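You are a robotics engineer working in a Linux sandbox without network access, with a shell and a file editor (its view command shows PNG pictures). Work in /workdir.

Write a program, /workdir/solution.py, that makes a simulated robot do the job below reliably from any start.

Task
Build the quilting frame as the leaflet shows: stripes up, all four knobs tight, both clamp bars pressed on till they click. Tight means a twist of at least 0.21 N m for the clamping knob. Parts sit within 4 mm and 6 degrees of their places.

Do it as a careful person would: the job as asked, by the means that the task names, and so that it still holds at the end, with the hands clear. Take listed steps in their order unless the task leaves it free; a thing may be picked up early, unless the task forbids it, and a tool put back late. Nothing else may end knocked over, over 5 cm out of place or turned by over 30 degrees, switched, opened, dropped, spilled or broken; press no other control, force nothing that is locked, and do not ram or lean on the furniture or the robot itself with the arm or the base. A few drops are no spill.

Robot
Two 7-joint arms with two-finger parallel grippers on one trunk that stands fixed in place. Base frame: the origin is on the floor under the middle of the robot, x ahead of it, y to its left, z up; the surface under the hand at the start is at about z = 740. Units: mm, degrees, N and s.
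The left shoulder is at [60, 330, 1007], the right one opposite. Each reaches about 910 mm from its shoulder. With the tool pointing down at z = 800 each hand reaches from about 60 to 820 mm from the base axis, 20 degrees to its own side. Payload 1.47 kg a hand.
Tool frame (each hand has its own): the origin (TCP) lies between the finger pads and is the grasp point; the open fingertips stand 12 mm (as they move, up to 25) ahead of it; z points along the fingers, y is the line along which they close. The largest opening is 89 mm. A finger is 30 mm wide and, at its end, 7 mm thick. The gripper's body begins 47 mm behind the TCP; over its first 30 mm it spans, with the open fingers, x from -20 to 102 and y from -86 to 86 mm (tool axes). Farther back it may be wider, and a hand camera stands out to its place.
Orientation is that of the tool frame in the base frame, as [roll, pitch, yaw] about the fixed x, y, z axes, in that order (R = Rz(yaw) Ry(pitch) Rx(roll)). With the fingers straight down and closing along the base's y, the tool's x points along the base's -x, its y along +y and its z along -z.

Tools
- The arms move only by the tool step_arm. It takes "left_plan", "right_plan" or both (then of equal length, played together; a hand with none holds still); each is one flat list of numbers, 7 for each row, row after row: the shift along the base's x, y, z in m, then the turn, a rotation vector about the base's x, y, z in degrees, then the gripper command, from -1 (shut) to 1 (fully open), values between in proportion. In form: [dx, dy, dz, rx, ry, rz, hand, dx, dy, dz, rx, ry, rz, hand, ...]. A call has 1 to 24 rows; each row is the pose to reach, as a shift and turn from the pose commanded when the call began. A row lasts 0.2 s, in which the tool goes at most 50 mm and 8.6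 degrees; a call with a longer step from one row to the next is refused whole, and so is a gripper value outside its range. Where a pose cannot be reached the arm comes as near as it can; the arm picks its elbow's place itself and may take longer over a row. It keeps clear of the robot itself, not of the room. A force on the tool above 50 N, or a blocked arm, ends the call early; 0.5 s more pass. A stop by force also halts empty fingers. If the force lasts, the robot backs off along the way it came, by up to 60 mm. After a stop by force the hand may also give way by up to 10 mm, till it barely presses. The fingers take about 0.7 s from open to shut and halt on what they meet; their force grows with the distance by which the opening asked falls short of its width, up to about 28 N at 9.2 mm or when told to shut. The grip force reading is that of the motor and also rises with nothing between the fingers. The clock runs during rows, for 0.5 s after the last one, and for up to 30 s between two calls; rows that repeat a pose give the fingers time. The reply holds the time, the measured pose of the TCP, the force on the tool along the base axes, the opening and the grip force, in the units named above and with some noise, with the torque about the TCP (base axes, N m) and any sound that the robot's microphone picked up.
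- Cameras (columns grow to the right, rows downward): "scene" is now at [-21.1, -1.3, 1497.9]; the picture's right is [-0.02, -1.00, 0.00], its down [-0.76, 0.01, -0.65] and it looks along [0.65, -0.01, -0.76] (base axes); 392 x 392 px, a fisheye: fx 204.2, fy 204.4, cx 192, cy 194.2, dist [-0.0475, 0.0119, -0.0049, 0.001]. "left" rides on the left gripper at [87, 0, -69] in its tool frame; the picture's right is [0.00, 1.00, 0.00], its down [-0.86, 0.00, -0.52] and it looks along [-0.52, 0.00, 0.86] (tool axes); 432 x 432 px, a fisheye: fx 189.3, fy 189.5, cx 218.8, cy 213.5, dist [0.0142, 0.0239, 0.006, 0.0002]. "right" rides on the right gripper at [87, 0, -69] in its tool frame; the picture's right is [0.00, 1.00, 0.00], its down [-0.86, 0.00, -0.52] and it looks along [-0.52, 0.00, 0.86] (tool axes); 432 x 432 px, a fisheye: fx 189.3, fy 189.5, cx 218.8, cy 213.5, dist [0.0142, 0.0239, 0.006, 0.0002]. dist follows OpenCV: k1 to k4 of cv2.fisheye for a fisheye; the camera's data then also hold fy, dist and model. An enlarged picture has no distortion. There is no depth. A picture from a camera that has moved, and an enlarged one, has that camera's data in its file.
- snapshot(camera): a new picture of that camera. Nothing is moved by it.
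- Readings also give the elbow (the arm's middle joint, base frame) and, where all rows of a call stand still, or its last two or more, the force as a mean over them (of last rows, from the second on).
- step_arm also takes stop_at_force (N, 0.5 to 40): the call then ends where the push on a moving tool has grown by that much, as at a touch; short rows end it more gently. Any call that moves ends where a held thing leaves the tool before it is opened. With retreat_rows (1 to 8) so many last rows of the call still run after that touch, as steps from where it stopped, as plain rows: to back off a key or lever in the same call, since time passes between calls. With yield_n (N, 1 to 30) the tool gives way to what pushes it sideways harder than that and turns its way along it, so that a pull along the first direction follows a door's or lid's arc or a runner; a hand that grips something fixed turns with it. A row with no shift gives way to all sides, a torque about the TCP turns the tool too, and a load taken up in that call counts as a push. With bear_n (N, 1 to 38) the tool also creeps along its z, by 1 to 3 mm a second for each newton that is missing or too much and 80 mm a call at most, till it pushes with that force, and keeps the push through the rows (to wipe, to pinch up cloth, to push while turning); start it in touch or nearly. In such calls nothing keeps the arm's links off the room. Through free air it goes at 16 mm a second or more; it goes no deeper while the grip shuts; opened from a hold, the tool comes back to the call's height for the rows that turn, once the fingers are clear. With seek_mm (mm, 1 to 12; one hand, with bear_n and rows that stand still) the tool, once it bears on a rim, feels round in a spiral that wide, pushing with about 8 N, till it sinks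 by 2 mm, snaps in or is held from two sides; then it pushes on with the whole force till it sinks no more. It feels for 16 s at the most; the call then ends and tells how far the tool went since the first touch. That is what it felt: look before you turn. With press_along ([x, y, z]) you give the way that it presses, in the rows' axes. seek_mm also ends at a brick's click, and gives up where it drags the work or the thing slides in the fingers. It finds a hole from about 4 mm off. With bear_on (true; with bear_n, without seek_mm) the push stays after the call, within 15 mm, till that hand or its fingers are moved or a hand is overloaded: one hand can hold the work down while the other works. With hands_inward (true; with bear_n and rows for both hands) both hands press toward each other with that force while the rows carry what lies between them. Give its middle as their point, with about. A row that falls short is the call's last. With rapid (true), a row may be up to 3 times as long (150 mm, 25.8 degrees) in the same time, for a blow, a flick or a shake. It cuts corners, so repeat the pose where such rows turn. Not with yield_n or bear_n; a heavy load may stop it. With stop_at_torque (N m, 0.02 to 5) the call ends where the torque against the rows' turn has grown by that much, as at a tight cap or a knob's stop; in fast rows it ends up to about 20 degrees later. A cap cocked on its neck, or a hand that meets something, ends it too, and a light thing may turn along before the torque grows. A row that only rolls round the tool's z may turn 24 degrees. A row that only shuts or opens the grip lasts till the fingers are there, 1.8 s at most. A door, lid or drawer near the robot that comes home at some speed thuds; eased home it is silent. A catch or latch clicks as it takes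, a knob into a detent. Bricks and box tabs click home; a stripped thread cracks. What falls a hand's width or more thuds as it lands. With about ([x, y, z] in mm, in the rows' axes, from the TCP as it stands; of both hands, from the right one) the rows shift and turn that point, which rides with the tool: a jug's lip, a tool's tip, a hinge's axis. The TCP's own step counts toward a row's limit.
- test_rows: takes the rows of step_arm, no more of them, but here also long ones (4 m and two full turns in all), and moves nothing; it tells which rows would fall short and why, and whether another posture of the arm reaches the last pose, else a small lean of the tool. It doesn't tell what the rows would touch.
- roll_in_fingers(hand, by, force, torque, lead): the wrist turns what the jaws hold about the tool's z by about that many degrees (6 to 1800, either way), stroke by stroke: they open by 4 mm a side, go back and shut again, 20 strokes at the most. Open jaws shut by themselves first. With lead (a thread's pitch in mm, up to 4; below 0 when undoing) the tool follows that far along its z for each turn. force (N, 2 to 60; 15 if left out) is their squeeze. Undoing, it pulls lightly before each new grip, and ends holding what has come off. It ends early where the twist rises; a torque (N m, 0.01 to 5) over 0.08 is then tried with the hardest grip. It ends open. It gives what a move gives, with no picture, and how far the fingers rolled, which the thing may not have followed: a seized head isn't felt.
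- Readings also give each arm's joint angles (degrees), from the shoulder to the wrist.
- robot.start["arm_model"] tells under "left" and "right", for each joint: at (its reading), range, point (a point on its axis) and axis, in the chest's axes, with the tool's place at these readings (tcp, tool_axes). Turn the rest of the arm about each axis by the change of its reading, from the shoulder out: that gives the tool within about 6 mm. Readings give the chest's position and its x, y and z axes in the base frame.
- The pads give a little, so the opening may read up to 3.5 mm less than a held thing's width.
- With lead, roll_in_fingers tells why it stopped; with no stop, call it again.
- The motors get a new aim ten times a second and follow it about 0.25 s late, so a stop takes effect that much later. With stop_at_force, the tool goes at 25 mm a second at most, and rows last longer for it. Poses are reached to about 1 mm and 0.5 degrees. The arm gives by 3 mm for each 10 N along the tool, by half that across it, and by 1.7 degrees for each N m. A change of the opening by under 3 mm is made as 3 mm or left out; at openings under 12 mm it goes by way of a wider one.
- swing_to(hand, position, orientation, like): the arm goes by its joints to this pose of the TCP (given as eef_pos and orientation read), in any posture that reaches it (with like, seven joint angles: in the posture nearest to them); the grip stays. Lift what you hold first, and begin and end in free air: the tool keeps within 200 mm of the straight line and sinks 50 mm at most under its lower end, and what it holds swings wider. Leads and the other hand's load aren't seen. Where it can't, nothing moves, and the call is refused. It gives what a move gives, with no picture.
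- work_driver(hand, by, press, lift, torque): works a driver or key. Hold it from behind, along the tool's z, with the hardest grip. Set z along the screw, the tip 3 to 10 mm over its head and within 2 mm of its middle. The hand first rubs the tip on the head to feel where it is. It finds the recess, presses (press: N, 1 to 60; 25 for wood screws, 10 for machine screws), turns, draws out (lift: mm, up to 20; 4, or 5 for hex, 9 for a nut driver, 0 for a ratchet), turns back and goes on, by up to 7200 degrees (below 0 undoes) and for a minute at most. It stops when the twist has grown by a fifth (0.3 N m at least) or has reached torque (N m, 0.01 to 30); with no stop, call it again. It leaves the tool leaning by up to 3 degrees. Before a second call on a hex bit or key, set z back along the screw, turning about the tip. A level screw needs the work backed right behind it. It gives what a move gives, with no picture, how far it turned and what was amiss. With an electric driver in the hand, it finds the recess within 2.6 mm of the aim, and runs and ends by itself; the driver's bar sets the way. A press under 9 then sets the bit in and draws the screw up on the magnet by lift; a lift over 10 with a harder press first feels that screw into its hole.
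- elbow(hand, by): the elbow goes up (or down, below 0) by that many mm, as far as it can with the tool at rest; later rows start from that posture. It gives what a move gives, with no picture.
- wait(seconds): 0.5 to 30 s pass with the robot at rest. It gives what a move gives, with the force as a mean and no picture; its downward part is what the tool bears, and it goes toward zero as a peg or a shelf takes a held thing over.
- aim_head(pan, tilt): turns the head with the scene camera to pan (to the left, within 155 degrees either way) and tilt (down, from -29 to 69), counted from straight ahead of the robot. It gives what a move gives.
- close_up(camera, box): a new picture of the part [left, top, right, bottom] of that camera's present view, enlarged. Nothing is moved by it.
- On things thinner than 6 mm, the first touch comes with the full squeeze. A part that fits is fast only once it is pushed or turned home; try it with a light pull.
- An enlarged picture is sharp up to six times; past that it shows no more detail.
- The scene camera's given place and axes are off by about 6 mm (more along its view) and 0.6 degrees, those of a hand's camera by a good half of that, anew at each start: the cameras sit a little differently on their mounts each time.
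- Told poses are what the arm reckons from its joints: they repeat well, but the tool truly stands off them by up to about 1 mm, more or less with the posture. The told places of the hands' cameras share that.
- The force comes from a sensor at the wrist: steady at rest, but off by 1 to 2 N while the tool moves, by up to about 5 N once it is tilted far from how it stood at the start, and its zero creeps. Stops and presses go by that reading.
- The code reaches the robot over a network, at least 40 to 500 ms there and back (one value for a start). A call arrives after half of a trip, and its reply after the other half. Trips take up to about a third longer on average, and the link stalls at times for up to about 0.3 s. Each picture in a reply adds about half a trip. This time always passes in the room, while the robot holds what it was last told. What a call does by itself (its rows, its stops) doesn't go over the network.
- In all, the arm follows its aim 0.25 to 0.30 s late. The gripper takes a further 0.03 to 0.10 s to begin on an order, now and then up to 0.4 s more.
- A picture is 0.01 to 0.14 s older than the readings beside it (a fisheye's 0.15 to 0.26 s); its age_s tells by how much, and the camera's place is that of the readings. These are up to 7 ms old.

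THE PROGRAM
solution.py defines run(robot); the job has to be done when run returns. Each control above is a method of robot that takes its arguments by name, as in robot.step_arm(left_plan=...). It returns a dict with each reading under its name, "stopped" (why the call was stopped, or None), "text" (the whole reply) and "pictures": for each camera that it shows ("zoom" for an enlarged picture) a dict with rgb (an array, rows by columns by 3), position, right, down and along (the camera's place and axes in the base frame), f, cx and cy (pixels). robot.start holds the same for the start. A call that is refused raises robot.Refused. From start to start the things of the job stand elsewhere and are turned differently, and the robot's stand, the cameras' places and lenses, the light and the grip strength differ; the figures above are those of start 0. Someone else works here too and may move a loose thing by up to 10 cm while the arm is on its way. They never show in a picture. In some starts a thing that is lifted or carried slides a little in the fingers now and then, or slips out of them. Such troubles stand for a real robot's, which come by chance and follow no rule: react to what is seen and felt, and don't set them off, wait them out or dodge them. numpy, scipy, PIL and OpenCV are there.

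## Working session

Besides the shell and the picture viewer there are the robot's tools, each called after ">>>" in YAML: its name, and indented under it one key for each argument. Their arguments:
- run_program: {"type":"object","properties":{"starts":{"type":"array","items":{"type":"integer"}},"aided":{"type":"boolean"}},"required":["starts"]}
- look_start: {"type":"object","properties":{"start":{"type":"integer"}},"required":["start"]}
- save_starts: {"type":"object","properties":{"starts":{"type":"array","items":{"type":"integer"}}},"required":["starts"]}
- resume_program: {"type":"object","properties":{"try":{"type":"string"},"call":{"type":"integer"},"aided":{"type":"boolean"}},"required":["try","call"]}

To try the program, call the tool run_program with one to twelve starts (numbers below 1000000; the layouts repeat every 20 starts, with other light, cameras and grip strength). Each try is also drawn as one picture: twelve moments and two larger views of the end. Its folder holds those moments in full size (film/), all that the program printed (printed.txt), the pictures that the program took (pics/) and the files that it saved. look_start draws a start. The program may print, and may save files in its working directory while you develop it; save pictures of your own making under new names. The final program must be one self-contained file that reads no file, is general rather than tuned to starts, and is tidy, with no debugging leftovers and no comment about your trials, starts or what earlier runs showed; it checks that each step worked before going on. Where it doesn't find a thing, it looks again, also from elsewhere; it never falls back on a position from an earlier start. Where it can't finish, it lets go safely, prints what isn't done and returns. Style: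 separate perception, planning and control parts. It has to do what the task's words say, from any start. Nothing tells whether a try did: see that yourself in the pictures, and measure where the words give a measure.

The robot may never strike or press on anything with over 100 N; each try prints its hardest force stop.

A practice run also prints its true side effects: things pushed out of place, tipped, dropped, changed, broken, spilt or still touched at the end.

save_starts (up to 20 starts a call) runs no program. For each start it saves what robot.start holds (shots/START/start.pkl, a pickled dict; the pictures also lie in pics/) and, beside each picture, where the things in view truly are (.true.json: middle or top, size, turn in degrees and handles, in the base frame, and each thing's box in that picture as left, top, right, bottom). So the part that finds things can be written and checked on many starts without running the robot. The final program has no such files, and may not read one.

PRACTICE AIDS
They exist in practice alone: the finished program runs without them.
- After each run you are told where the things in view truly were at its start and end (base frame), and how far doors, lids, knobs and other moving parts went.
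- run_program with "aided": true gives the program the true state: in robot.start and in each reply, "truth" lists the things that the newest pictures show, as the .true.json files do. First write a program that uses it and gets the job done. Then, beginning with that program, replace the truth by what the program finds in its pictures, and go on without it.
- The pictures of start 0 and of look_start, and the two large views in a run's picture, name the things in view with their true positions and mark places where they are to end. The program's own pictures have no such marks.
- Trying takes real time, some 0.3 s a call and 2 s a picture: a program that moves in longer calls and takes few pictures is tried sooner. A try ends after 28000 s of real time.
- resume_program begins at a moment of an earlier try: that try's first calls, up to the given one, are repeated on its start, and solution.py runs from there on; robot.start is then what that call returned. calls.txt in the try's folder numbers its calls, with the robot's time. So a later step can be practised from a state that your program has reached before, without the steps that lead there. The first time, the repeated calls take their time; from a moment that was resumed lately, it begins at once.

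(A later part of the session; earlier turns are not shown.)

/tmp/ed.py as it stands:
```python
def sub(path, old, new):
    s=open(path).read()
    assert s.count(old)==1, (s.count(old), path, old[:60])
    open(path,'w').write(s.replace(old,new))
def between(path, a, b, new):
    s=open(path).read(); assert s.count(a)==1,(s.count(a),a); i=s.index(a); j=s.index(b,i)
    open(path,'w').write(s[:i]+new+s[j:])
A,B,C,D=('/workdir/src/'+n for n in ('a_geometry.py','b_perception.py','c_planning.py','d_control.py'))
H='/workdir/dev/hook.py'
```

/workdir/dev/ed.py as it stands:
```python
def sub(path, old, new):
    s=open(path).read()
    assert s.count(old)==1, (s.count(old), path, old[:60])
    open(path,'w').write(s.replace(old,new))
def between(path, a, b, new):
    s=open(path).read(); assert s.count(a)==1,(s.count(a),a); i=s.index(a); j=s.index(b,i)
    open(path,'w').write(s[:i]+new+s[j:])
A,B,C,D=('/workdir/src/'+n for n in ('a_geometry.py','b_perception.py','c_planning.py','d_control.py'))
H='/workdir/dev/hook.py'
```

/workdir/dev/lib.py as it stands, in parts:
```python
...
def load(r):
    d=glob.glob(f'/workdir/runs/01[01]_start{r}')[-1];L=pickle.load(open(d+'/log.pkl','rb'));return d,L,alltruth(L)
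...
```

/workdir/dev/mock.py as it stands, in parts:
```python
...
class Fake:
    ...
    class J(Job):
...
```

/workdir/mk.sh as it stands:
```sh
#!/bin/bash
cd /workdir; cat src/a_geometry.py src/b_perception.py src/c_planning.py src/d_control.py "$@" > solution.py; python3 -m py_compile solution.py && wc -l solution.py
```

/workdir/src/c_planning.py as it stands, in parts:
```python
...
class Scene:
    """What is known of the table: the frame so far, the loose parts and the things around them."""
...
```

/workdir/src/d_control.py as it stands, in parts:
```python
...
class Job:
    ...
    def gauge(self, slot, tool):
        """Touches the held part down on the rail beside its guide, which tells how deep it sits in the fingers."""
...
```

```bash
cd /workdir && cat dev/mock.py | cut -c1-220
```

```text
"""Kinematics-only dry run of the job on made-up layouts."""
from lib import *
import lib, multiprocessing as mp, traceback, builtins
START = pickle.load(open('/workdir/shots/13/start.pkl', 'rb'))
class Fake:
    class Refused(Exception): pass
    def __init__(s, n):
        s.start = pickle.load(open(f'/workdir/shots/{n % 20}/start.pkl', 'rb')); st = s.start
        s.L = {d: Linkage(st['arm_model'][d], pose_from(st['chest position'], st['chest axes'])) for d in SIDES}
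        s.F = {d: Linkage(st['arm_model'][d], pose_from(st['chest position'], st['chest axes'])) for d in SIDES}
        for d in SIDES: s.F[d].limits = np.array(st['arm_model'][d]['range'])
        s.q = {d: np.array(st[d + '_joint angles']) for d in SIDES}; s.op = {d: 89 for d in SIDES}; s.width = 20; s.log = []; s.elbow = 0; s.swings = 0; s.calls = 0
        s.start.update(s.rep())
    def rep(s):
        r = {'stopped': None, 'text': 'every row is in reach snap'}
        for d in SIDES:
            T = s.L[d].chain(s.q[d])[0]
            r.update({d + '_eef_pos': T[:3, 3], d + '_orientation': Rotation.from_matrix(T[:3, :3]).as_euler('xyz', degrees=True), d + '_joint angles': s.q[d], d + '_opening': s.op[d], d + '_ft_force': [0, 0, 0], d + '_w
        return r
    def test_rows(s, **k): return {'text': 'every row is in reach'}
    def wait(s, **k): return s.rep()
    def step_arm(s, **k):
        d = 'left' if 'left_plan' in k else 'right'; rows = np.array(k[d + '_plan']).reshape(-1, 7); T = s.L[d].chain(s.q[d])[0]; s.calls += 1
        path = [placed(motion(np.r_[0, 0, 0, r[3:6]]) @ T, T[:3, 3] + 1000 * r[:3]) for r in rows]
        if k.get('stop_at_torque', 1) < 0.16: path = path[:len(path) // 2]
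        for p in path:
            q = s.F[d].track(s.q[d], [p], lambda t, e: np.ones(1))
            if q is None: s.log.append(f'SHORT[{[f.name for f in traceback.extract_stack()[-5:-2]]} {s.q[d].round()}]'); break
            s.q[d] = q
            if d == 'right' and s.swings > 1: s.elbow = min(s.elbow, s.L[d].chain(q)[1][3, 1])
        o = (rows[-1, 6] + 1) * 44.5; s.op[d] = o if o > 1 else s.width
        r = s.rep(); s.tw = 0.5 if 'stop_at_torque' in k and k['stop_at_torque'] < 0.16 else getattr(s, 'tw', 0) * (o < 1)
        if s.tw and 'stop_at_torque' in k: r['stopped'] = 'torque'
        if 'stop_at_force' in k and traceback.extract_stack()[-4].name in ('press_down', 'drag'): r['stopped'] = 'force'
        return r
    def swing_to(s, hand, position, orientation, like):
        G = shift(*position); G[:3, :3] = Rotation.from_euler('xyz', orientation, degrees=True).as_matrix()
        s.q[hand] = s.F[hand].track(np.array(like), straight(s.L[hand].chain(np.array(like))[0], G) + [G], lambda t, e: np.ones(1)); s.swings += 1
        return s.rep()
def layout(n):
    g = np.random.default_rng(n); B = shift(g.uniform(410, 575 if n < 1000 else 445), g.uniform(-180, 32 if n < 1000 else -90), 759) @ turn(Z, g.uniform(-3, 3))
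    sc = Scene(Thing(BASE, B)); sc.mat = Thing(MAT, B @ shift(-45, 0, -11)); sc.props = [Thing(LEAFLET, B @ shift(165, g.uniform(-100, 100), -19))]
    def put(kind, x, y, yaw=0, lay=(0, 0), floor=748):
        floor = 740 if x < -208 else floor
        p = carry(B, [x, y, 0]); return Thing(kind, shift(p[0], p[1], 0) @ lying(kind, lay, heading(B[:3, 0]) + yaw, floor), 1)
    def free(t, m=6):
        return not any(min(depth(pl, t.shape.points).min() for pl in o.shape.solids) < m for o in sc.things()) and t.position[0] > B[0, 3] - 218 and abs(t.position[1] - B[1, 3]) < 460 and t.shape.points[:, 0].max() < B[0
    for s in (1, -1):
        sc.loose += [put(LEG, -15, 190 * s), put(LEG, 60, 190 * s), put(SHORT_RAIL, -5, 250 * s), put(LONG_RAIL, -45, 310 * s)]
        sc.props.append(put(REST, -25, 375 * s))
    def scatter(make):
        for _ in range(300):
            t = make()
            if free(t): sc.loose.append(t); return
        raise SystemExit('no room')
    for k in range(4): scatter(lambda: put(KNOB, g.uniform(-215, -110), g.uniform(-240, 240 if n < 1000 or k else -80), g.uniform(0, 360), (0, g.choice([0, 0, 0, 0, 0, 48, 90] if n < 1000 or k else [0, 48, 90]))))
    for s in (1, -1):
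        if g.random() < 0.45: sc.loose.append(put(BAR, -25, 375 * s, floor=754))
        else: scatter(lambda: put(BAR, g.uniform(-100, 60), s * g.uniform(380, 450), g.uniform(-30, 30), (g.choice([39, -39, 90, -90, 180]), 0)))
    for _ in range(2):
        t = sc.loose[g.integers(12)]; sc.loose.remove(t)
        for _ in range(40):
            u = Thing(t.kind, placed(turn(Z, g.uniform(-30, 30)) @ t.pose, t.position + [*g.uniform(-70, 70, 2), 0]), 1)
            if free(u): t = u; break
        sc.loose.append(t)
    return sc
def settle(part):
    t = tilt(part.pose); rests = {BAR: (0, 90, 180) if part.position[2] > 830 else (39, 90, 180), KNOB: (0, 48, 90, 180)}.get(part.kind, (0, 90, 180))
    lim = {BAR: (30, 121) if part.position[2] > 830 else (59, 121), KNOB: (25, 75, 112)}.get(part.kind, (65, 115))
    goal = rests[int(np.searchsorted(lim, t))]; floor = part.shape.points[:, 2].min() - 1.5
    axis = np.cross(Z, part.pose[:3, 2]) if t > 0.5 else part.pose[:3, 0]
    part.pose = placed(turn(axis, goal - t) @ part.pose, part.position); part.pose = raised(part.pose, floor - part.shape.points[:, 2].min())
def one(n):
    robot = Fake(n); out = []; G = vars(lib)
    G['print'] = lambda *a: out.append('!' + str(a[0]))
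    G['pin_down'] = lambda v, t, *a: Thing(t.kind, t.pose, 1); G['fit_resting'] = lambda v, t, o: t.pose; G['support'] = lambda *a: (1, 1); G['refine'] = lambda v, s, p, *a: p
    G['fit_held'] = lambda v, t, l, o: (l.pose, 1); G['fit_frame'] = lambda v, s, p, *a: (p, 1); G['best_fit'] = lambda v, s, st, *a: (st[0], 1)
    G['calibrate'] = lambda close, base: (np.eye(4), base.pose) if len(close) >= 3 else None
    class J(Job):
        def survey(j):
            j.scene = layout(n); j.m = j.scene.mat.position[1]
            for side in SIDES: j.use(side); j.calibrate_camera()
        def take(j, part, slot, v):
            out.append(part.kind.name[:2] + j.arm.side[0] + (f'{tilt(part.pose):.0f}' if tilt(part.pose) > 3 else '')); j.cur = part; super().take(part, slot, v)
        def drag(j, p): out.append('DRAG' + p.kind.name + str((inverse(j.scene.base.pose) @ p.pose)[:2, 3].round()) + str(round(tilt(p.pose)))); super().drag(p)
        def set_down(j, r):
            p = super().set_down(r); out.append(f'v{tilt(p.pose):.0f}' + 'T' * int(p.position[2] > 830)); settle(p); return p
        def withdraw(j, *a):
            if traceback.extract_stack(limit=2)[0].name == 'way': out.append('~')
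            super().withdraw(*a)
    Arm.close_ups = lambda a, *x, **k: [0]; Arm.snapshot = lambda a: 0; Arm.overhead = lambda a, p: 0
    job = J(robot); grip = Arm.grip
    def g(a, o):
        f = sys._getframe(1); robot.width = f.f_locals['grasp'].width if f.f_code.co_name == 'take' else 30; grip(a, o)
    Arm.grip = g; t0 = time.time()
    try: ok = job.build(); job.finish()
    except Exception: ok = traceback.format_exc()[-300:]
    Arm.grip = grip
    return f"{n} {ok} base {job.scene.base.position[:2].round()} elbow room {robot.elbow - job.m + 600:.0f} swings {robot.swings} {time.time() - t0:.0f}s: " + ' '.join(o for o in out if len(o) != 3 or o[0] == 'v')[:260] 
if __name__ == '__main__':
    a = [int(x) for x in sys.argv[1:]]
    with mp.Pool(2) as p:
        for l in p.imap(one, range(*a) if len(a) == 2 and a[1] > a[0] else a): builtins.print(l, flush=True)
```

```bash
cd /workdir/dev && python3 - <<'E'
from ed import *
sub('mock.py',"in ('press_down', 'drag'): r","in ('press_down', 'drag', '<genexpr>'): r")
sub('mock.py',"        def set_down(j, r):","""        def gauge(j, *a):
            h = j.arm.load.pose; super().gauge(*a); j.arm.load.pose = h
        def set_down(j, r):""")
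sub('mock.py',"    job = J(robot); grip","""    if not hasattr(Scene, 'rise0'):
        Scene.rise0 = Scene.rise
        Scene.rise = lambda s, slot, p: max(Scene.rise0(s, slot, p), slot.stop if sys._getframe(1).f_code.co_name == 'insert' else -99)
    job = J(robot); grip""")
E
cd /workdir && ./mk.sh && cd dev && (OMP_NUM_THREADS=1 OPENBLAS_NUM_THREADS=1 timeout 550 python3 mock.py 0 10 2>&1 | tail -20); cd /workdir && ./mk.sh dev/hook.py
```

```text
2071 solution.py
0 True base [ 515. -123.] elbow room 320 swings 22 16s: ~ knl48 v10 knl90 v0 clr180 v90T clr90 v0T 
1 True base [494.  21.] elbow room 206 swings 22 12s:  
2 True base [ 453. -117.] elbow room 275 swings 24 21s: ~ knr90 v60 knl48 v0 knr90 v50 knr48 v10 
3 True base [ 424. -130.] elbow room 199 swings 24 15s: ~ ~ ~ ~ v0 ~ ~ 
4 True base [566. -72.] elbow room 244 swings 24 16s: knl90 v30 knl48 cll180 v90T cll90 v0T clr90 v0T 
5 True base [543.  -9.] elbow room 237 swings 22 17s: knr90 v20 knr90 v0 cll39 v0T 
6 True base [ 499. -107.] elbow room 236 swings 23 18s: knr48 v40 knl48 v10 clr90 v0T cll180 v90T clr90 v0T 
7 True base [513.  10.] elbow room 234 swings 27 17s: knr48 v0 clr90 v0T cll90 v0T 
8 True base [464.  29.] elbow room 182 swings 24 18s: knr90 v30 knr48 v0 knr48 v10 cll180 v90T cll90 v0T 
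9 True base [ 554. -119.] elbow room 268 swings 25 20s: ~ knr90 v0 knr90 v30 knr48 v10 knl48 v20 clr180 v90T clr90 v0T 
2150 solution.py
```

>>> run_program:
  starts: [108,109,102,115,100,101,106,111,113,117,118,119]
  aided: true

```text
start 108: the program ran to its end; ended at 1342 s after 867 calls; force stops 0; side effects: none; picture: runs/026_start108/film.png
truly, at the start (base frame, mm): frame base middle [527.0, -23.0, 759.0], turned -90.0 degrees; frame leg middle [586.0, 168.0, 802.0], turned -90.0 degrees; frame leg middle [588.0, -212.0, 802.0], turned -90.0 degrees; frame leg middle [511.0, 167.0, 802.0], turned -90.0 degrees; frame leg middle [513.0, -213.0, 802.0], turned -90.0 degrees; short rail middle [521.0, 227.0, 754.0], turned 0.0 degrees; striped long rail middle [481.0, 287.0, 754.0], turned 0.0 degrees; short rail middle [524.0, -273.0, 754.0], turned 0.0 degrees; striped long rail middle [484.0, -333.0, 754.0], turned 0.0 degrees; clamping knob middle [332.0, -249.0, 756.0], turned -26.0 degrees; clamping knob middle [376.0, -120.0, 756.0], turned -34.0 degrees; clamping knob middle [385.0, 89.0, 756.0], turned -130.0 degrees; clamping knob middle [418.0, -202.0, 756.0], turned -79.0 degrees; clamp bar middle [561.0, 392.0, 754.0], turned 156.0 degrees; clamp bar middle [456.0, -470.0, 750.0], turned 165.0 degrees; red project board middle [482.0, -23.0, 744.0], turned -90.0 degrees
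truly, at the end (base frame, mm): frame base middle [529.0, -23.0, 759.0], turned -90.0 degrees; frame leg middle [601.0, 92.0, 808.0], turned -91.0 degrees; frame leg middle [601.0, -138.0, 808.0], turned -92.0 degrees; frame leg middle [457.0, 92.0, 808.0], turned -90.0 degrees; frame leg middle [457.0, -138.0, 808.0], turned -92.0 degrees; short rail middle [528.0, 92.0, 835.0], turned 1.0 degrees; striped long rail middle [457.0, -23.0, 847.0], turned -90.0 degrees; short rail middle [529.0, -138.0, 835.0], turned 0.0 degrees; striped long rail middle [601.0, -23.0, 847.0], turned 90.0 degrees; clamping knob middle [457.0, -138.0, 861.0], turned 100.0 degrees; clamping knob middle [601.0, 92.0, 861.0], turned -121.0 degrees; clamping knob middle [457.0, 92.0, 861.0], turned 119.0 degrees; clamping knob middle [601.0, -138.0, 861.0], turned 142.0 degrees; clamp bar middle [457.0, -23.0, 855.0], turned 90.0 degrees; clamp bar middle [601.0, -23.0, 855.0], turned -90.0 degrees; bar rest middle [505.0, -398.0, 755.0], turned -90.0 degrees
#867 The quilting frame is built.

start 109: the program ran to its end; ended at 1440 s after 822 calls; force stops 0; side effects: none; picture: runs/026_start109/film.png
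truly, at the start (base frame, mm): frame base middle [516.0, -103.0, 759.0], turned -92.0 degrees; frame leg middle [581.0, 85.0, 802.0], turned -92.0 degrees; frame leg middle [571.0, -294.0, 802.0], turned -92.0 degrees; frame leg middle [506.0, 87.0, 802.0], turned -92.0 degrees; frame leg middle [496.0, -292.0, 802.0], turned -92.0 degrees; short rail middle [518.0, 147.0, 754.0], turned -2.0 degrees; striped long rail middle [480.0, 208.0, 754.0], turned -2.0 degrees; short rail middle [504.0, -353.0, 754.0], turned -2.0 degrees; striped long rail middle [463.0, -412.0, 754.0], turned -2.0 degrees; clamping knob middle [325.0, -6.0, 756.0], turned 43.0 degrees; clamping knob middle [330.0, 90.0, 756.0], turned -14.0 degrees; clamping knob middle [414.0, -304.0, 756.0], turned 133.0 degrees; clamping knob middle [324.0, -207.0, 756.0], turned 31.0 degrees; clamp bar middle [537.0, 327.0, 750.0], turned 16.0 degrees; clamp bar middle [459.0, -543.0, 748.0], turned -164.0 degrees; red project board middle [471.0, -102.0, 744.0], turned -92.0 degrees
truly, at the end (base frame, mm): frame base middle [517.0, -103.0, 759.0], turned -92.0 degrees; frame leg middle [593.0, 10.0, 808.0], turned -94.0 degrees; frame leg middle [585.0, -220.0, 808.0], turned -93.0 degrees; frame leg middle [449.0, 14.0, 808.0], turned -93.0 degrees; frame leg middle [441.0, -216.0, 808.0], turned -93.0 degrees; short rail middle [520.0, 12.0, 835.0], turned -2.0 degrees; striped long rail middle [445.0, -100.0, 847.0], turned -92.0 degrees; short rail middle [514.0, -217.0, 835.0], turned -2.0 degrees; striped long rail middle [589.0, -105.0, 847.0], turned 88.0 degrees; clamping knob middle [449.0, 14.0, 861.0], turned 176.0 degrees; clamping knob middle [593.0, 10.0, 861.0], turned 120.0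 degrees; clamping knob middle [585.0, -220.0, 861.0], turned -131.0 degrees; clamping knob middle [441.0, -216.0, 861.0], turned 132.0 degrees; clamp bar middle [445.0, -100.0, 855.0], turned -92.0 degrees; clamp bar middle [589.0, -105.0, 855.0], turned 88.0 degrees; bar rest middle [481.0, -477.0, 755.0], turned -92.0 degrees
#822 The quilting frame is built.

start 102: the program ran to its end; ended at 1171 s after 803 calls; force stops 0; side effects: none; picture: runs/026_start102/film.png
truly, at the start (base frame, mm): frame base middle [570.0, -126.0, 759.0], turned -90.0 degrees; frame leg middle [631.0, 64.0, 802.0], turned -90.0 degrees; frame leg middle [628.0, -316.0, 802.0], turned -90.0 degrees; frame leg middle [556.0, 64.0, 802.0], turned -90.0 degrees; frame leg middle [553.0, -316.0, 802.0], turned -90.0 degrees; short rail middle [566.0, 124.0, 754.0], turned 0.0 degrees; striped long rail middle [527.0, 184.0, 754.0], turned 0.0 degrees; short rail middle [563.0, -376.0, 754.0], turned 0.0 degrees; striped long rail middle [522.0, -436.0, 754.0], turned 0.0 degrees; clamping knob middle [429.0, -136.0, 756.0], turned 176.0 degrees; clamping knob middle [413.0, -28.0, 756.0], turned 11.0 degrees; clamping knob middle [409.0, 47.0, 756.0], turned -16.0 degrees; clamping knob middle [376.0, -299.0, 756.0], turned 42.0 degrees; clamp bar middle [593.0, 272.0, 760.0], turned 151.0 degrees; clamp bar middle [489.0, -506.0, 764.0], turned 11.0 degrees; bar rest middle [547.0, 249.0, 755.0], turned -90.0 degrees
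truly, at the end (base frame, mm): frame base middle [571.0, -126.0, 759.0], turned -91.0 degrees; frame leg middle [644.0, -11.0, 808.0], turned -92.0 degrees; frame leg middle [641.0, -241.0, 808.0], turned -92.0 degrees; frame leg middle [500.0, -10.0, 808.0], turned -92.0 degrees; frame leg middle [497.0, -240.0, 808.0], turned -92.0 degrees; short rail middle [571.0, -10.0, 835.0], turned 0.0 degrees; striped long rail middle [499.0, -125.0, 847.0], turned -90.0 degrees; short rail middle [570.0, -241.0, 835.0], turned -1.0 degrees; striped long rail middle [643.0, -127.0, 847.0], turned 89.0 degrees; clamping knob middle [641.0, -241.0, 861.0], turned 165.0 degrees; clamping knob middle [500.0, -10.0, 861.0], turned -27.0 degrees; clamping knob middle [644.0, -11.0, 861.0], turned 154.0 degrees; clamping knob middle [497.0, -240.0, 861.0], turned -176.0 degrees; clamp bar middle [499.0, -125.0, 855.0], turned 90.0 degrees; clamp bar middle [643.0, -127.0, 855.0], turned 89.0 degrees; bar rest middle [542.0, -501.0, 755.0], turned -90.0 degrees
#803 The quilting frame is built.

start 115: the program ran to its end; ended at 1738 s after 940 calls; force stops 0; side effects: none; picture: runs/026_start115/film.png
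truly, at the start (base frame, mm): frame base middle [564.0, -71.0, 759.0], turned -89.0 degrees; frame leg middle [621.0, 120.0, 802.0], turned -89.0 degrees; frame leg middle [627.0, -260.0, 802.0], turned -89.0 degrees; frame leg middle [546.0, 118.0, 802.0], turned -89.0 degrees; frame leg middle [552.0, -261.0, 802.0], turned -89.0 degrees; short rail middle [555.0, 179.0, 754.0], turned 1.0 degrees; striped long rail middle [590.0, 229.0, 754.0], turned 177.0 degrees; short rail middle [563.0, -321.0, 754.0], turned 1.0 degrees; striped long rail middle [524.0, -382.0, 754.0], turned 1.0 degrees; clamping knob middle [411.0, 96.0, 756.0], turned 177.0 degrees; clamping knob middle [390.0, 150.0, 756.0], turned -49.0 degrees; clamping knob middle [412.0, -306.0, 756.0], turned 90.0 degrees; clamping knob middle [435.0, -163.0, 756.0], turned 93.0 degrees; clamp bar middle [614.0, 346.0, 757.0], turned -15.0 degrees; clamp bar middle [565.0, -480.0, 757.0], turned -147.0 degrees; red project board middle [519.0, -72.0, 744.0], turned -89.0 degrees
truly, at the end (base frame, mm): frame base middle [565.0, -71.0, 759.0], turned -89.0 degrees; frame leg middle [635.0, 46.0, 808.0], turned -91.0 degrees; frame leg middle [639.0, -184.0, 808.0], turned -91.0 degrees; frame leg middle [491.0, 43.0, 808.0], turned -91.0 degrees; frame leg middle [495.0, -187.0, 808.0], turned -90.0 degrees; short rail middle [562.0, 44.0, 835.0], turned 2.0 degrees; striped long rail middle [493.0, -73.0, 847.0], turned 91.0 degrees; short rail middle [567.0, -187.0, 835.0], turned 1.0 degrees; striped long rail middle [637.0, -70.0, 847.0], turned 91.0 degrees; clamping knob middle [491.0, 43.0, 861.0], turned -73.0 degrees; clamping knob middle [635.0, 46.0, 861.0], turned 67.0 degrees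; clamping knob middle [639.0, -184.0, 861.0], turned -136.0 degrees; clamping knob middle [495.0, -187.0, 861.0], turned 77.0 degrees; clamp bar middle [493.0, -73.0, 855.0], turned 91.0 degrees; clamp bar middle [637.0, -70.0, 855.0], turned -89.0 degrees; bar rest middle [533.0, 303.0, 755.0], turned -89.0 degrees
#457 Setback: the fingers did not close on the knob.
#474 Setback: a knob is not where it was.
#940 The quilting frame is built.

start 100: the program ran to its end; ended at 1370 s after 861 calls; force stops 0; side effects: none; picture: runs/026_start100/film.png
truly, at the start (base frame, mm): frame base middle [473.0, -178.0, 759.0], turned -90.0 degrees; frame leg middle [533.0, 12.0, 802.0], turned -90.0 degrees; frame leg middle [533.0, -368.0, 802.0], turned -90.0 degrees; frame leg middle [458.0, 12.0, 802.0], turned -90.0 degrees; frame leg middle [458.0, -368.0, 802.0], turned -90.0 degrees; short rail middle [512.0, 65.0, 754.0], turned -177.0 degrees; striped long rail middle [428.0, 132.0, 754.0], turned 0.0 degrees; short rail middle [482.0, -416.0, 754.0], turned -1.0 degrees; striped long rail middle [428.0, -488.0, 754.0], turned 0.0 degrees; clamping knob middle [308.0, 67.0, 756.0], turned 63.0 degrees; clamping knob middle [316.0, -164.0, 756.0], turned 20.0 degrees; clamping knob middle [292.0, -227.0, 756.0], turned -34.0 degrees; clamping knob middle [254.0, -299.0, 755.0], turned -85.0 degrees; clamp bar middle [546.0, 209.0, 759.0], turned 16.0 degrees; clamp bar middle [540.0, -563.0, 760.0], turned -173.0 degrees; red project board middle [428.0, -178.0, 744.0], turned -90.0 degrees
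truly, at the end (base frame, mm): frame base middle [473.0, -178.0, 759.0], turned -90.0 degrees; frame leg middle [545.0, -63.0, 808.0], turned -92.0 degrees; frame leg middle [545.0, -292.0, 808.0], turned -91.0 degrees; frame leg middle [401.0, -62.0, 808.0], turned -91.0 degrees; frame leg middle [401.0, -292.0, 808.0], turned -92.0 degrees; short rail middle [473.0, -63.0, 835.0], turned -180.0 degrees; striped long rail middle [545.0, -178.0, 847.0], turned 90.0 degrees; short rail middle [472.0, -293.0, 835.0], turned 0.0 degrees; striped long rail middle [401.0, -178.0, 847.0], turned 90.0 degrees; clamping knob middle [545.0, -63.0, 861.0], turned 154.0 degrees; clamping knob middle [401.0, -62.0, 861.0], turned -1.0 degrees; clamping knob middle [401.0, -292.0, 861.0], turned 39.0 degrees; clamping knob middle [545.0, -292.0, 861.0], turned 135.0 degrees; clamp bar middle [401.0, -178.0, 855.0], turned -90.0 degrees; clamp bar middle [545.0, -178.0, 855.0], turned -90.0 degrees; bar rest middle [448.0, -553.0, 755.0], turned -90.0 degrees
#675 Setback: the clamp bar has left the fingers.
#861 The quilting frame is built.

start 101: the program ran to its end; ended at 1166 s after 784 calls; force stops 0; side effects: none; picture: runs/026_start101/film.png
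truly, at the start (base frame, mm): frame base middle [437.0, -65.0, 759.0], turned 87.0 degrees; frame leg middle [484.0, 104.0, 802.0], turned -91.0 degrees; frame leg middle [477.0, -276.0, 802.0], turned -91.0 degrees; frame leg middle [409.0, 105.0, 802.0], turned -91.0 degrees; frame leg middle [402.0, -274.0, 802.0], turned -91.0 degrees; short rail middle [420.0, 165.0, 754.0], turned -1.0 degrees; striped long rail middle [382.0, 226.0, 754.0], turned -1.0 degrees; short rail middle [411.0, -335.0, 754.0], turned -1.0 degrees; striped long rail middle [370.0, -394.0, 754.0], turned -1.0 degrees; clamping knob middle [275.0, -210.0, 756.0], turned 72.0 degrees; clamping knob middle [345.0, -263.0, 756.0], turned 126.0 degrees; clamping knob middle [231.0, 48.0, 756.0], turned 28.0 degrees; clamping knob middle [221.0, -151.0, 756.0], turned 59.0 degrees; clamp bar middle [463.0, 307.0, 763.0], turned -12.0 degrees; clamp bar middle [438.0, -490.0, 756.0], turned -24.0 degrees; bar rest middle [403.0, 291.0, 755.0], turned -91.0 degrees
truly, at the end (base frame, mm): frame base middle [438.0, -66.0, 759.0], turned 88.0 degrees; frame leg middle [515.0, 46.0, 808.0], turned -94.0 degrees; frame leg middle [505.0, -184.0, 808.0], turned -94.0 degrees; frame leg middle [371.0, 52.0, 808.0], turned -94.0 degrees; frame leg middle [361.0, -177.0, 808.0], turned -94.0 degrees; short rail middle [442.0, 49.0, 835.0], turned -2.0 degrees; striped long rail middle [366.0, -63.0, 847.0], turned -92.0 degrees; short rail middle [432.0, -181.0, 835.0], turned -3.0 degrees; striped long rail middle [509.0, -69.0, 847.0], turned 88.0 degrees; clamping knob middle [361.0, -177.0, 861.0], turned 151.0 degrees; clamping knob middle [505.0, -184.0, 861.0], turned -43.0 degrees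; clamping knob middle [371.0, 52.0, 861.0], turned 171.0 degrees; clamping knob middle [515.0, 46.0, 861.0], turned -135.0 degrees; clamp bar middle [366.0, -63.0, 855.0], turned -92.0 degrees; clamp bar middle [509.0, -69.0, 855.0], turned 88.0 degrees; bar rest middle [389.0, -459.0, 755.0], turned -91.0 degrees
#784 The quilting frame is built.

start 106: the program ran to its end; ended at 1118 s after 733 calls; force stops 0; side effects: none; picture: runs/026_start106/film.png
truly, at the start (base frame, mm): frame base middle [475.0, 24.0, 759.0], turned -90.0 degrees; frame leg middle [536.0, 213.0, 802.0], turned -90.0 degrees; frame leg middle [534.0, -167.0, 802.0], turned -90.0 degrees; frame leg middle [461.0, 214.0, 802.0], turned -90.0 degrees; frame leg middle [459.0, -166.0, 802.0], turned -90.0 degrees; short rail middle [461.0, 302.0, 754.0], turned -18.0 degrees; striped long rail middle [269.0, 206.0, 751.0], turned -90.0 degrees; short rail middle [469.0, -226.0, 754.0], turned 0.0 degrees; striped long rail middle [429.0, -286.0, 754.0], turned 0.0 degrees; clamping knob middle [339.0, 113.0, 756.0], turned -115.0 degrees; clamping knob middle [320.0, 207.0, 756.0], turned -21.0 degrees; clamping knob middle [324.0, 54.0, 756.0], turned -173.0 degrees; clamping knob middle [288.0, -75.0, 756.0], turned 47.0 degrees; clamp bar middle [346.0, 402.0, 762.0], turned -157.0 degrees; clamp bar middle [394.0, -388.0, 756.0], turned 26.0 degrees; quilting frame leaflet middle [732.0, -34.0, 873.0], turned -86.0 degrees
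truly, at the end (base frame, mm): frame base middle [476.0, 24.0, 759.0], turned -90.0 degrees; frame leg middle [548.0, 139.0, 808.0], turned -91.0 degrees; frame leg middle [548.0, -91.0, 808.0], turned -91.0 degrees; frame leg middle [404.0, 139.0, 808.0], turned -92.0 degrees; frame leg middle [404.0, -91.0, 808.0], turned -92.0 degrees; short rail middle [475.0, 139.0, 835.0], turned 0.0 degrees; striped long rail middle [404.0, 23.0, 847.0], turned -90.0 degrees; short rail middle [476.0, -91.0, 835.0], turned 0.0 degrees; striped long rail middle [547.0, 24.0, 847.0], turned 90.0 degrees; clamping knob middle [548.0, 139.0, 861.0], turned 159.0 degrees; clamping knob middle [404.0, 139.0, 861.0], turned 81.0 degrees; clamping knob middle [548.0, -91.0, 861.0], turned -151.0 degrees; clamping knob middle [404.0, -91.0, 861.0], turned 160.0 degrees; clamp bar middle [404.0, 23.0, 855.0], turned 90.0 degrees; clamp bar middle [547.0, 24.0, 855.0], turned 90.0 degrees; bar rest middle [448.0, -351.0, 755.0], turned -90.0 degrees
#733 The quilting frame is built.

start 111: the program ran to its end; ended at 1174 s after 740 calls; force stops 0; side effects: none; picture: runs/026_start111/film.png
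truly, at the start (base frame, mm): frame base middle [415.0, -82.0, 759.0], turned -88.0 degrees; frame leg middle [468.0, 110.0, 802.0], turned -88.0 degrees; frame leg middle [482.0, -270.0, 802.0], turned -88.0 degrees; frame leg middle [393.0, 107.0, 802.0], turned -88.0 degrees; frame leg middle [407.0, -273.0, 802.0], turned -88.0 degrees; short rail middle [401.0, 167.0, 754.0], turned 2.0 degrees; striped long rail middle [358.0, 226.0, 754.0], turned 2.0 degrees; short rail middle [419.0, -332.0, 754.0], turned 2.0 degrees; striped long rail middle [382.0, -394.0, 754.0], turned 2.0 degrees; clamping knob middle [275.0, -2.0, 756.0], turned -70.0 degrees; clamping knob middle [241.0, 121.0, 756.0], turned -42.0 degrees; clamping knob middle [217.0, -128.0, 756.0], turned 33.0 degrees; clamping knob middle [240.0, -208.0, 756.0], turned 142.0 degrees; clamp bar middle [483.0, 297.0, 758.0], turned -11.0 degrees; clamp bar middle [463.0, -494.0, 756.0], turned 134.0 degrees; red project board middle [370.0, -84.0, 744.0], turned -88.0 degrees
truly, at the end (base frame, mm): frame base middle [416.0, -83.0, 759.0], turned -88.0 degrees; frame leg middle [483.0, 35.0, 808.0], turned -89.0 degrees; frame leg middle [492.0, -195.0, 808.0], turned -90.0 degrees; frame leg middle [340.0, 29.0, 808.0], turned -179.0 degrees; frame leg middle [349.0, -200.0, 808.0], turned -89.0 degrees; short rail middle [411.0, 32.0, 835.0], turned 2.0 degrees; striped long rail middle [344.0, -86.0, 847.0], turned -88.0 degrees; short rail middle [420.0, -198.0, 835.0], turned 2.0 degrees; striped long rail middle [487.0, -80.0, 847.0], turned 92.0 degrees; clamping knob middle [340.0, 29.0, 861.0], turned 160.0 degrees; clamping knob middle [483.0, 35.0, 861.0], turned 41.0 degrees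; clamping knob middle [349.0, -200.0, 861.0], turned 165.0 degrees; clamping knob middle [492.0, -195.0, 861.0], turned -142.0 degrees; clamp bar middle [487.0, -80.0, 855.0], turned -88.0 degrees; clamp bar middle [344.0, -86.0, 855.0], turned -88.0 degrees; bar rest middle [404.0, -458.0, 755.0], turned -88.0 degrees
#740 The quilting frame is built.

start 113: the program ran to its end; ended at 1302 s after 777 calls; force stops 0; side effects: none; picture: runs/026_start113/film.png
truly, at the start (base frame, mm): frame base middle [423.0, -163.0, 759.0], turned -89.0 degrees; frame leg middle [480.0, 28.0, 802.0], turned -89.0 degrees; frame leg middle [486.0, -352.0, 802.0], turned -89.0 degrees; frame leg middle [405.0, 27.0, 802.0], turned -89.0 degrees; frame leg middle [411.0, -353.0, 802.0], turned -89.0 degrees; short rail middle [456.0, 95.0, 754.0], turned -5.0 degrees; striped long rail middle [262.0, 183.0, 754.0], turned 91.0 degrees; short rail middle [315.0, -415.0, 754.0], turned -5.0 degrees; striped long rail middle [383.0, -473.0, 754.0], turned 1.0 degrees; clamping knob middle [299.0, -208.0, 756.0], turned -7.0 degrees; clamping knob middle [211.0, -21.0, 753.0], turned -93.0 degrees; clamping knob middle [214.0, -274.0, 753.0], turned -87.0 degrees; clamping knob middle [266.0, -131.0, 756.0], turned 86.0 degrees; clamp bar middle [500.0, 225.0, 758.0], turned -174.0 degrees; clamp bar middle [478.0, -577.0, 754.0], turned -135.0 degrees; red project board middle [378.0, -164.0, 744.0], turned -89.0 degrees
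truly, at the end (base frame, mm): frame base middle [423.0, -162.0, 759.0], turned -89.0 degrees; frame leg middle [494.0, -47.0, 808.0], turned -91.0 degrees; frame leg middle [496.0, -277.0, 808.0], turned -90.0 degrees; frame leg middle [350.0, -48.0, 808.0], turned 180.0 degrees; frame leg middle [352.0, -278.0, 808.0], turned -91.0 degrees; short rail middle [422.0, -48.0, 835.0], turned 1.0 degrees; striped long rail middle [351.0, -164.0, 847.0], turned 91.0 degrees; short rail middle [424.0, -277.0, 835.0], turned 0.0 degrees; striped long rail middle [495.0, -162.0, 847.0], turned 90.0 degrees; clamping knob middle [494.0, -47.0, 861.0], turned 38.0 degrees; clamping knob middle [350.0, -48.0, 861.0], turned 81.0 degrees; clamping knob middle [496.0, -277.0, 861.0], turned 98.0 degrees; clamping knob middle [352.0, -278.0, 861.0], turned 38.0 degrees; clamp bar middle [351.0, -164.0, 855.0], turned 91.0 degrees; clamp bar middle [495.0, -162.0, 855.0], turned -90.0 degrees; bar rest middle [404.0, -538.0, 755.0], turned -89.0 degrees
#777 The quilting frame is built.

start 117: the program ran to its end; ended at 1328 s after 743 calls; force stops 0; side effects: none; picture: runs/026_start117/film.png
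truly, at the start (base frame, mm): frame base middle [563.0, -80.0, 759.0], turned -91.0 degrees; frame leg middle [625.0, 110.0, 802.0], turned -91.0 degrees; frame leg middle [621.0, -270.0, 802.0], turned -91.0 degrees; frame leg middle [550.0, 110.0, 802.0], turned -91.0 degrees; frame leg middle [546.0, -270.0, 802.0], turned -91.0 degrees; short rail middle [500.0, 171.0, 754.0], turned -6.0 degrees; striped long rail middle [521.0, 231.0, 754.0], turned -1.0 degrees; short rail middle [555.0, -330.0, 754.0], turned -1.0 degrees; striped long rail middle [603.0, -511.0, 746.0], turned 2.0 degrees; clamping knob middle [407.0, -274.0, 756.0], turned 56.0 degrees; clamping knob middle [376.0, -157.0, 756.0], turned 83.0 degrees; clamping knob middle [473.0, -270.0, 756.0], turned -172.0 degrees; clamping knob middle [411.0, -334.0, 756.0], turned 27.0 degrees; clamp bar middle [475.0, 348.0, 756.0], turned 127.0 degrees; clamp bar middle [547.0, -396.0, 758.0], turned 10.0 degrees; bar rest middle [534.0, -454.0, 755.0], turned -91.0 degrees
truly, at the end (base frame, mm): frame base middle [564.0, -77.0, 759.0], turned -91.0 degrees; frame leg middle [638.0, 37.0, 808.0], turned -92.0 degrees; frame leg middle [635.0, -194.0, 808.0], turned -92.0 degrees; frame leg middle [494.0, 39.0, 808.0], turned -92.0 degrees; frame leg middle [490.0, -191.0, 808.0], turned -92.0 degrees; short rail middle [567.0, 38.0, 835.0], turned 0.0 degrees; striped long rail middle [493.0, -77.0, 847.0], turned -91.0 degrees; short rail middle [563.0, -193.0, 835.0], turned -1.0 degrees; striped long rail middle [637.0, -79.0, 847.0], turned 89.0 degrees; clamping knob middle [638.0, 37.0, 861.0], turned -160.0 degrees; clamping knob middle [494.0, 39.0, 861.0], turned -169.0 degrees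; clamping knob middle [635.0, -194.0, 861.0], turned 40.0 degrees; clamping knob middle [490.0, -191.0, 861.0], turned 167.0 degrees; clamp bar middle [493.0, -77.0, 855.0], turned 89.0 degrees; clamp bar middle [637.0, -79.0, 855.0], turned 89.0 degrees; bar rest middle [534.0, -454.0, 755.0], turned -91.0 degrees
#743 The quilting frame is built.

start 118: the program ran to its end; ended at 1350 s after 849 calls; force stops 0; side effects: none; picture: runs/026_start118/film.png
truly, at the start (base frame, mm): frame base middle [468.0, 29.0, 759.0], turned -89.0 degrees; frame leg middle [526.0, 220.0, 802.0], turned -89.0 degrees; frame leg middle [530.0, -160.0, 802.0], turned -89.0 degrees; frame leg middle [451.0, 219.0, 802.0], turned -89.0 degrees; frame leg middle [455.0, -161.0, 802.0], turned -89.0 degrees; short rail middle [410.0, 277.0, 754.0], turned 180.0 degrees; striped long rail middle [531.0, 336.0, 754.0], turned 0.0 degrees; short rail middle [465.0, -221.0, 754.0], turned 1.0 degrees; striped long rail middle [426.0, -281.0, 754.0], turned 1.0 degrees; clamping knob middle [248.0, 106.0, 755.0], turned 84.0 degrees; clamping knob middle [386.0, -158.0, 756.0], turned 103.0 degrees; clamping knob middle [341.0, 177.0, 756.0], turned 105.0 degrees; clamping knob middle [319.0, -169.0, 756.0], turned -90.0 degrees; clamp bar middle [472.0, 449.0, 750.0], turned -177.0 degrees; clamp bar middle [476.0, -337.0, 763.0], turned 165.0 degrees; bar rest middle [439.0, 404.0, 755.0], turned -89.0 degrees
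truly, at the end (base frame, mm): frame base middle [469.0, 30.0, 759.0], turned -89.0 degrees; frame leg middle [540.0, 145.0, 808.0], turned -91.0 degrees; frame leg middle [542.0, -85.0, 808.0], turned -91.0 degrees; frame leg middle [396.0, 144.0, 808.0], turned -91.0 degrees; frame leg middle [398.0, -86.0, 808.0], turned -90.0 degrees; short rail middle [467.0, 146.0, 835.0], turned -180.0 degrees; striped long rail middle [541.0, 30.0, 847.0], turned -89.0 degrees; short rail middle [470.0, -86.0, 835.0], turned 0.0 degrees; striped long rail middle [397.0, 29.0, 847.0], turned 91.0 degrees; clamping knob middle [396.0, 144.0, 861.0], turned -82.0 degrees; clamping knob middle [542.0, -85.0, 861.0], turned -24.0 degrees; clamping knob middle [540.0, 145.0, 861.0], turned 37.0 degrees; clamping knob middle [398.0, -86.0, 861.0], turned 59.0 degrees; clamp bar middle [541.0, 30.0, 855.0], turned 91.0 degrees; clamp bar middle [397.0, 29.0, 855.0], turned -89.0 degrees; bar rest middle [439.0, 404.0, 755.0], turned -89.0 degrees
#849 The quilting frame is built.

start 119: the program ran to its end; ended at 1403 s after 810 calls; force stops 0; side effects: none; picture: runs/026_start119/film.png
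truly, at the start (base frame, mm): frame base middle [473.0, -128.0, 759.0], turned -90.0 degrees; frame leg middle [533.0, 62.0, 802.0], turned -90.0 degrees; frame leg middle [533.0, -318.0, 802.0], turned -90.0 degrees; frame leg middle [458.0, 62.0, 802.0], turned -90.0 degrees; frame leg middle [458.0, -318.0, 802.0], turned -90.0 degrees; short rail middle [527.0, 131.0, 754.0], turned -8.0 degrees; striped long rail middle [428.0, 182.0, 754.0], turned 0.0 degrees; short rail middle [468.0, -378.0, 754.0], turned 0.0 degrees; striped long rail middle [428.0, -438.0, 754.0], turned 0.0 degrees; clamping knob middle [265.0, -82.0, 753.0], turned 144.0 degrees; clamping knob middle [326.0, -350.0, 756.0], turned 118.0 degrees; clamping knob middle [264.0, -212.0, 752.0], turned -58.0 degrees; clamping knob middle [341.0, -104.0, 756.0], turned -44.0 degrees; clamp bar middle [522.0, 262.0, 764.0], turned -18.0 degrees; clamp bar middle [388.0, -547.0, 759.0], turned 123.0 degrees; red project board middle [428.0, -128.0, 744.0], turned -90.0 degrees
truly, at the end (base frame, mm): frame base middle [474.0, -128.0, 759.0], turned -90.0 degrees; frame leg middle [546.0, -13.0, 808.0], turned -91.0 degrees; frame leg middle [546.0, -243.0, 808.0], turned -91.0 degrees; frame leg middle [402.0, -13.0, 808.0], turned 178.0 degrees; frame leg middle [402.0, -243.0, 808.0], turned -92.0 degrees; short rail middle [475.0, -14.0, 835.0], turned 0.0 degrees; striped long rail middle [403.0, -128.0, 847.0], turned -90.0 degrees; short rail middle [474.0, -243.0, 835.0], turned 0.0 degrees; striped long rail middle [546.0, -128.0, 847.0], turned 90.0 degrees; clamping knob middle [402.0, -13.0, 861.0], turned -40.0 degrees; clamping knob middle [402.0, -243.0, 861.0], turned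 -107.0 degrees; clamping knob middle [546.0, -13.0, 861.0], turned 126.0 degrees; clamping knob middle [546.0, -243.0, 861.0], turned -76.0 degrees; clamp bar middle [403.0, -128.0, 855.0], turned -90.0 degrees; clamp bar middle [546.0, -128.0, 855.0], turned -90.0 degrees; bar rest middle [449.0, -503.0, 755.0], turned -90.0 degrees
#226 Setback: the short rail has left the fingers.
#810 The quilting frame is built.
```

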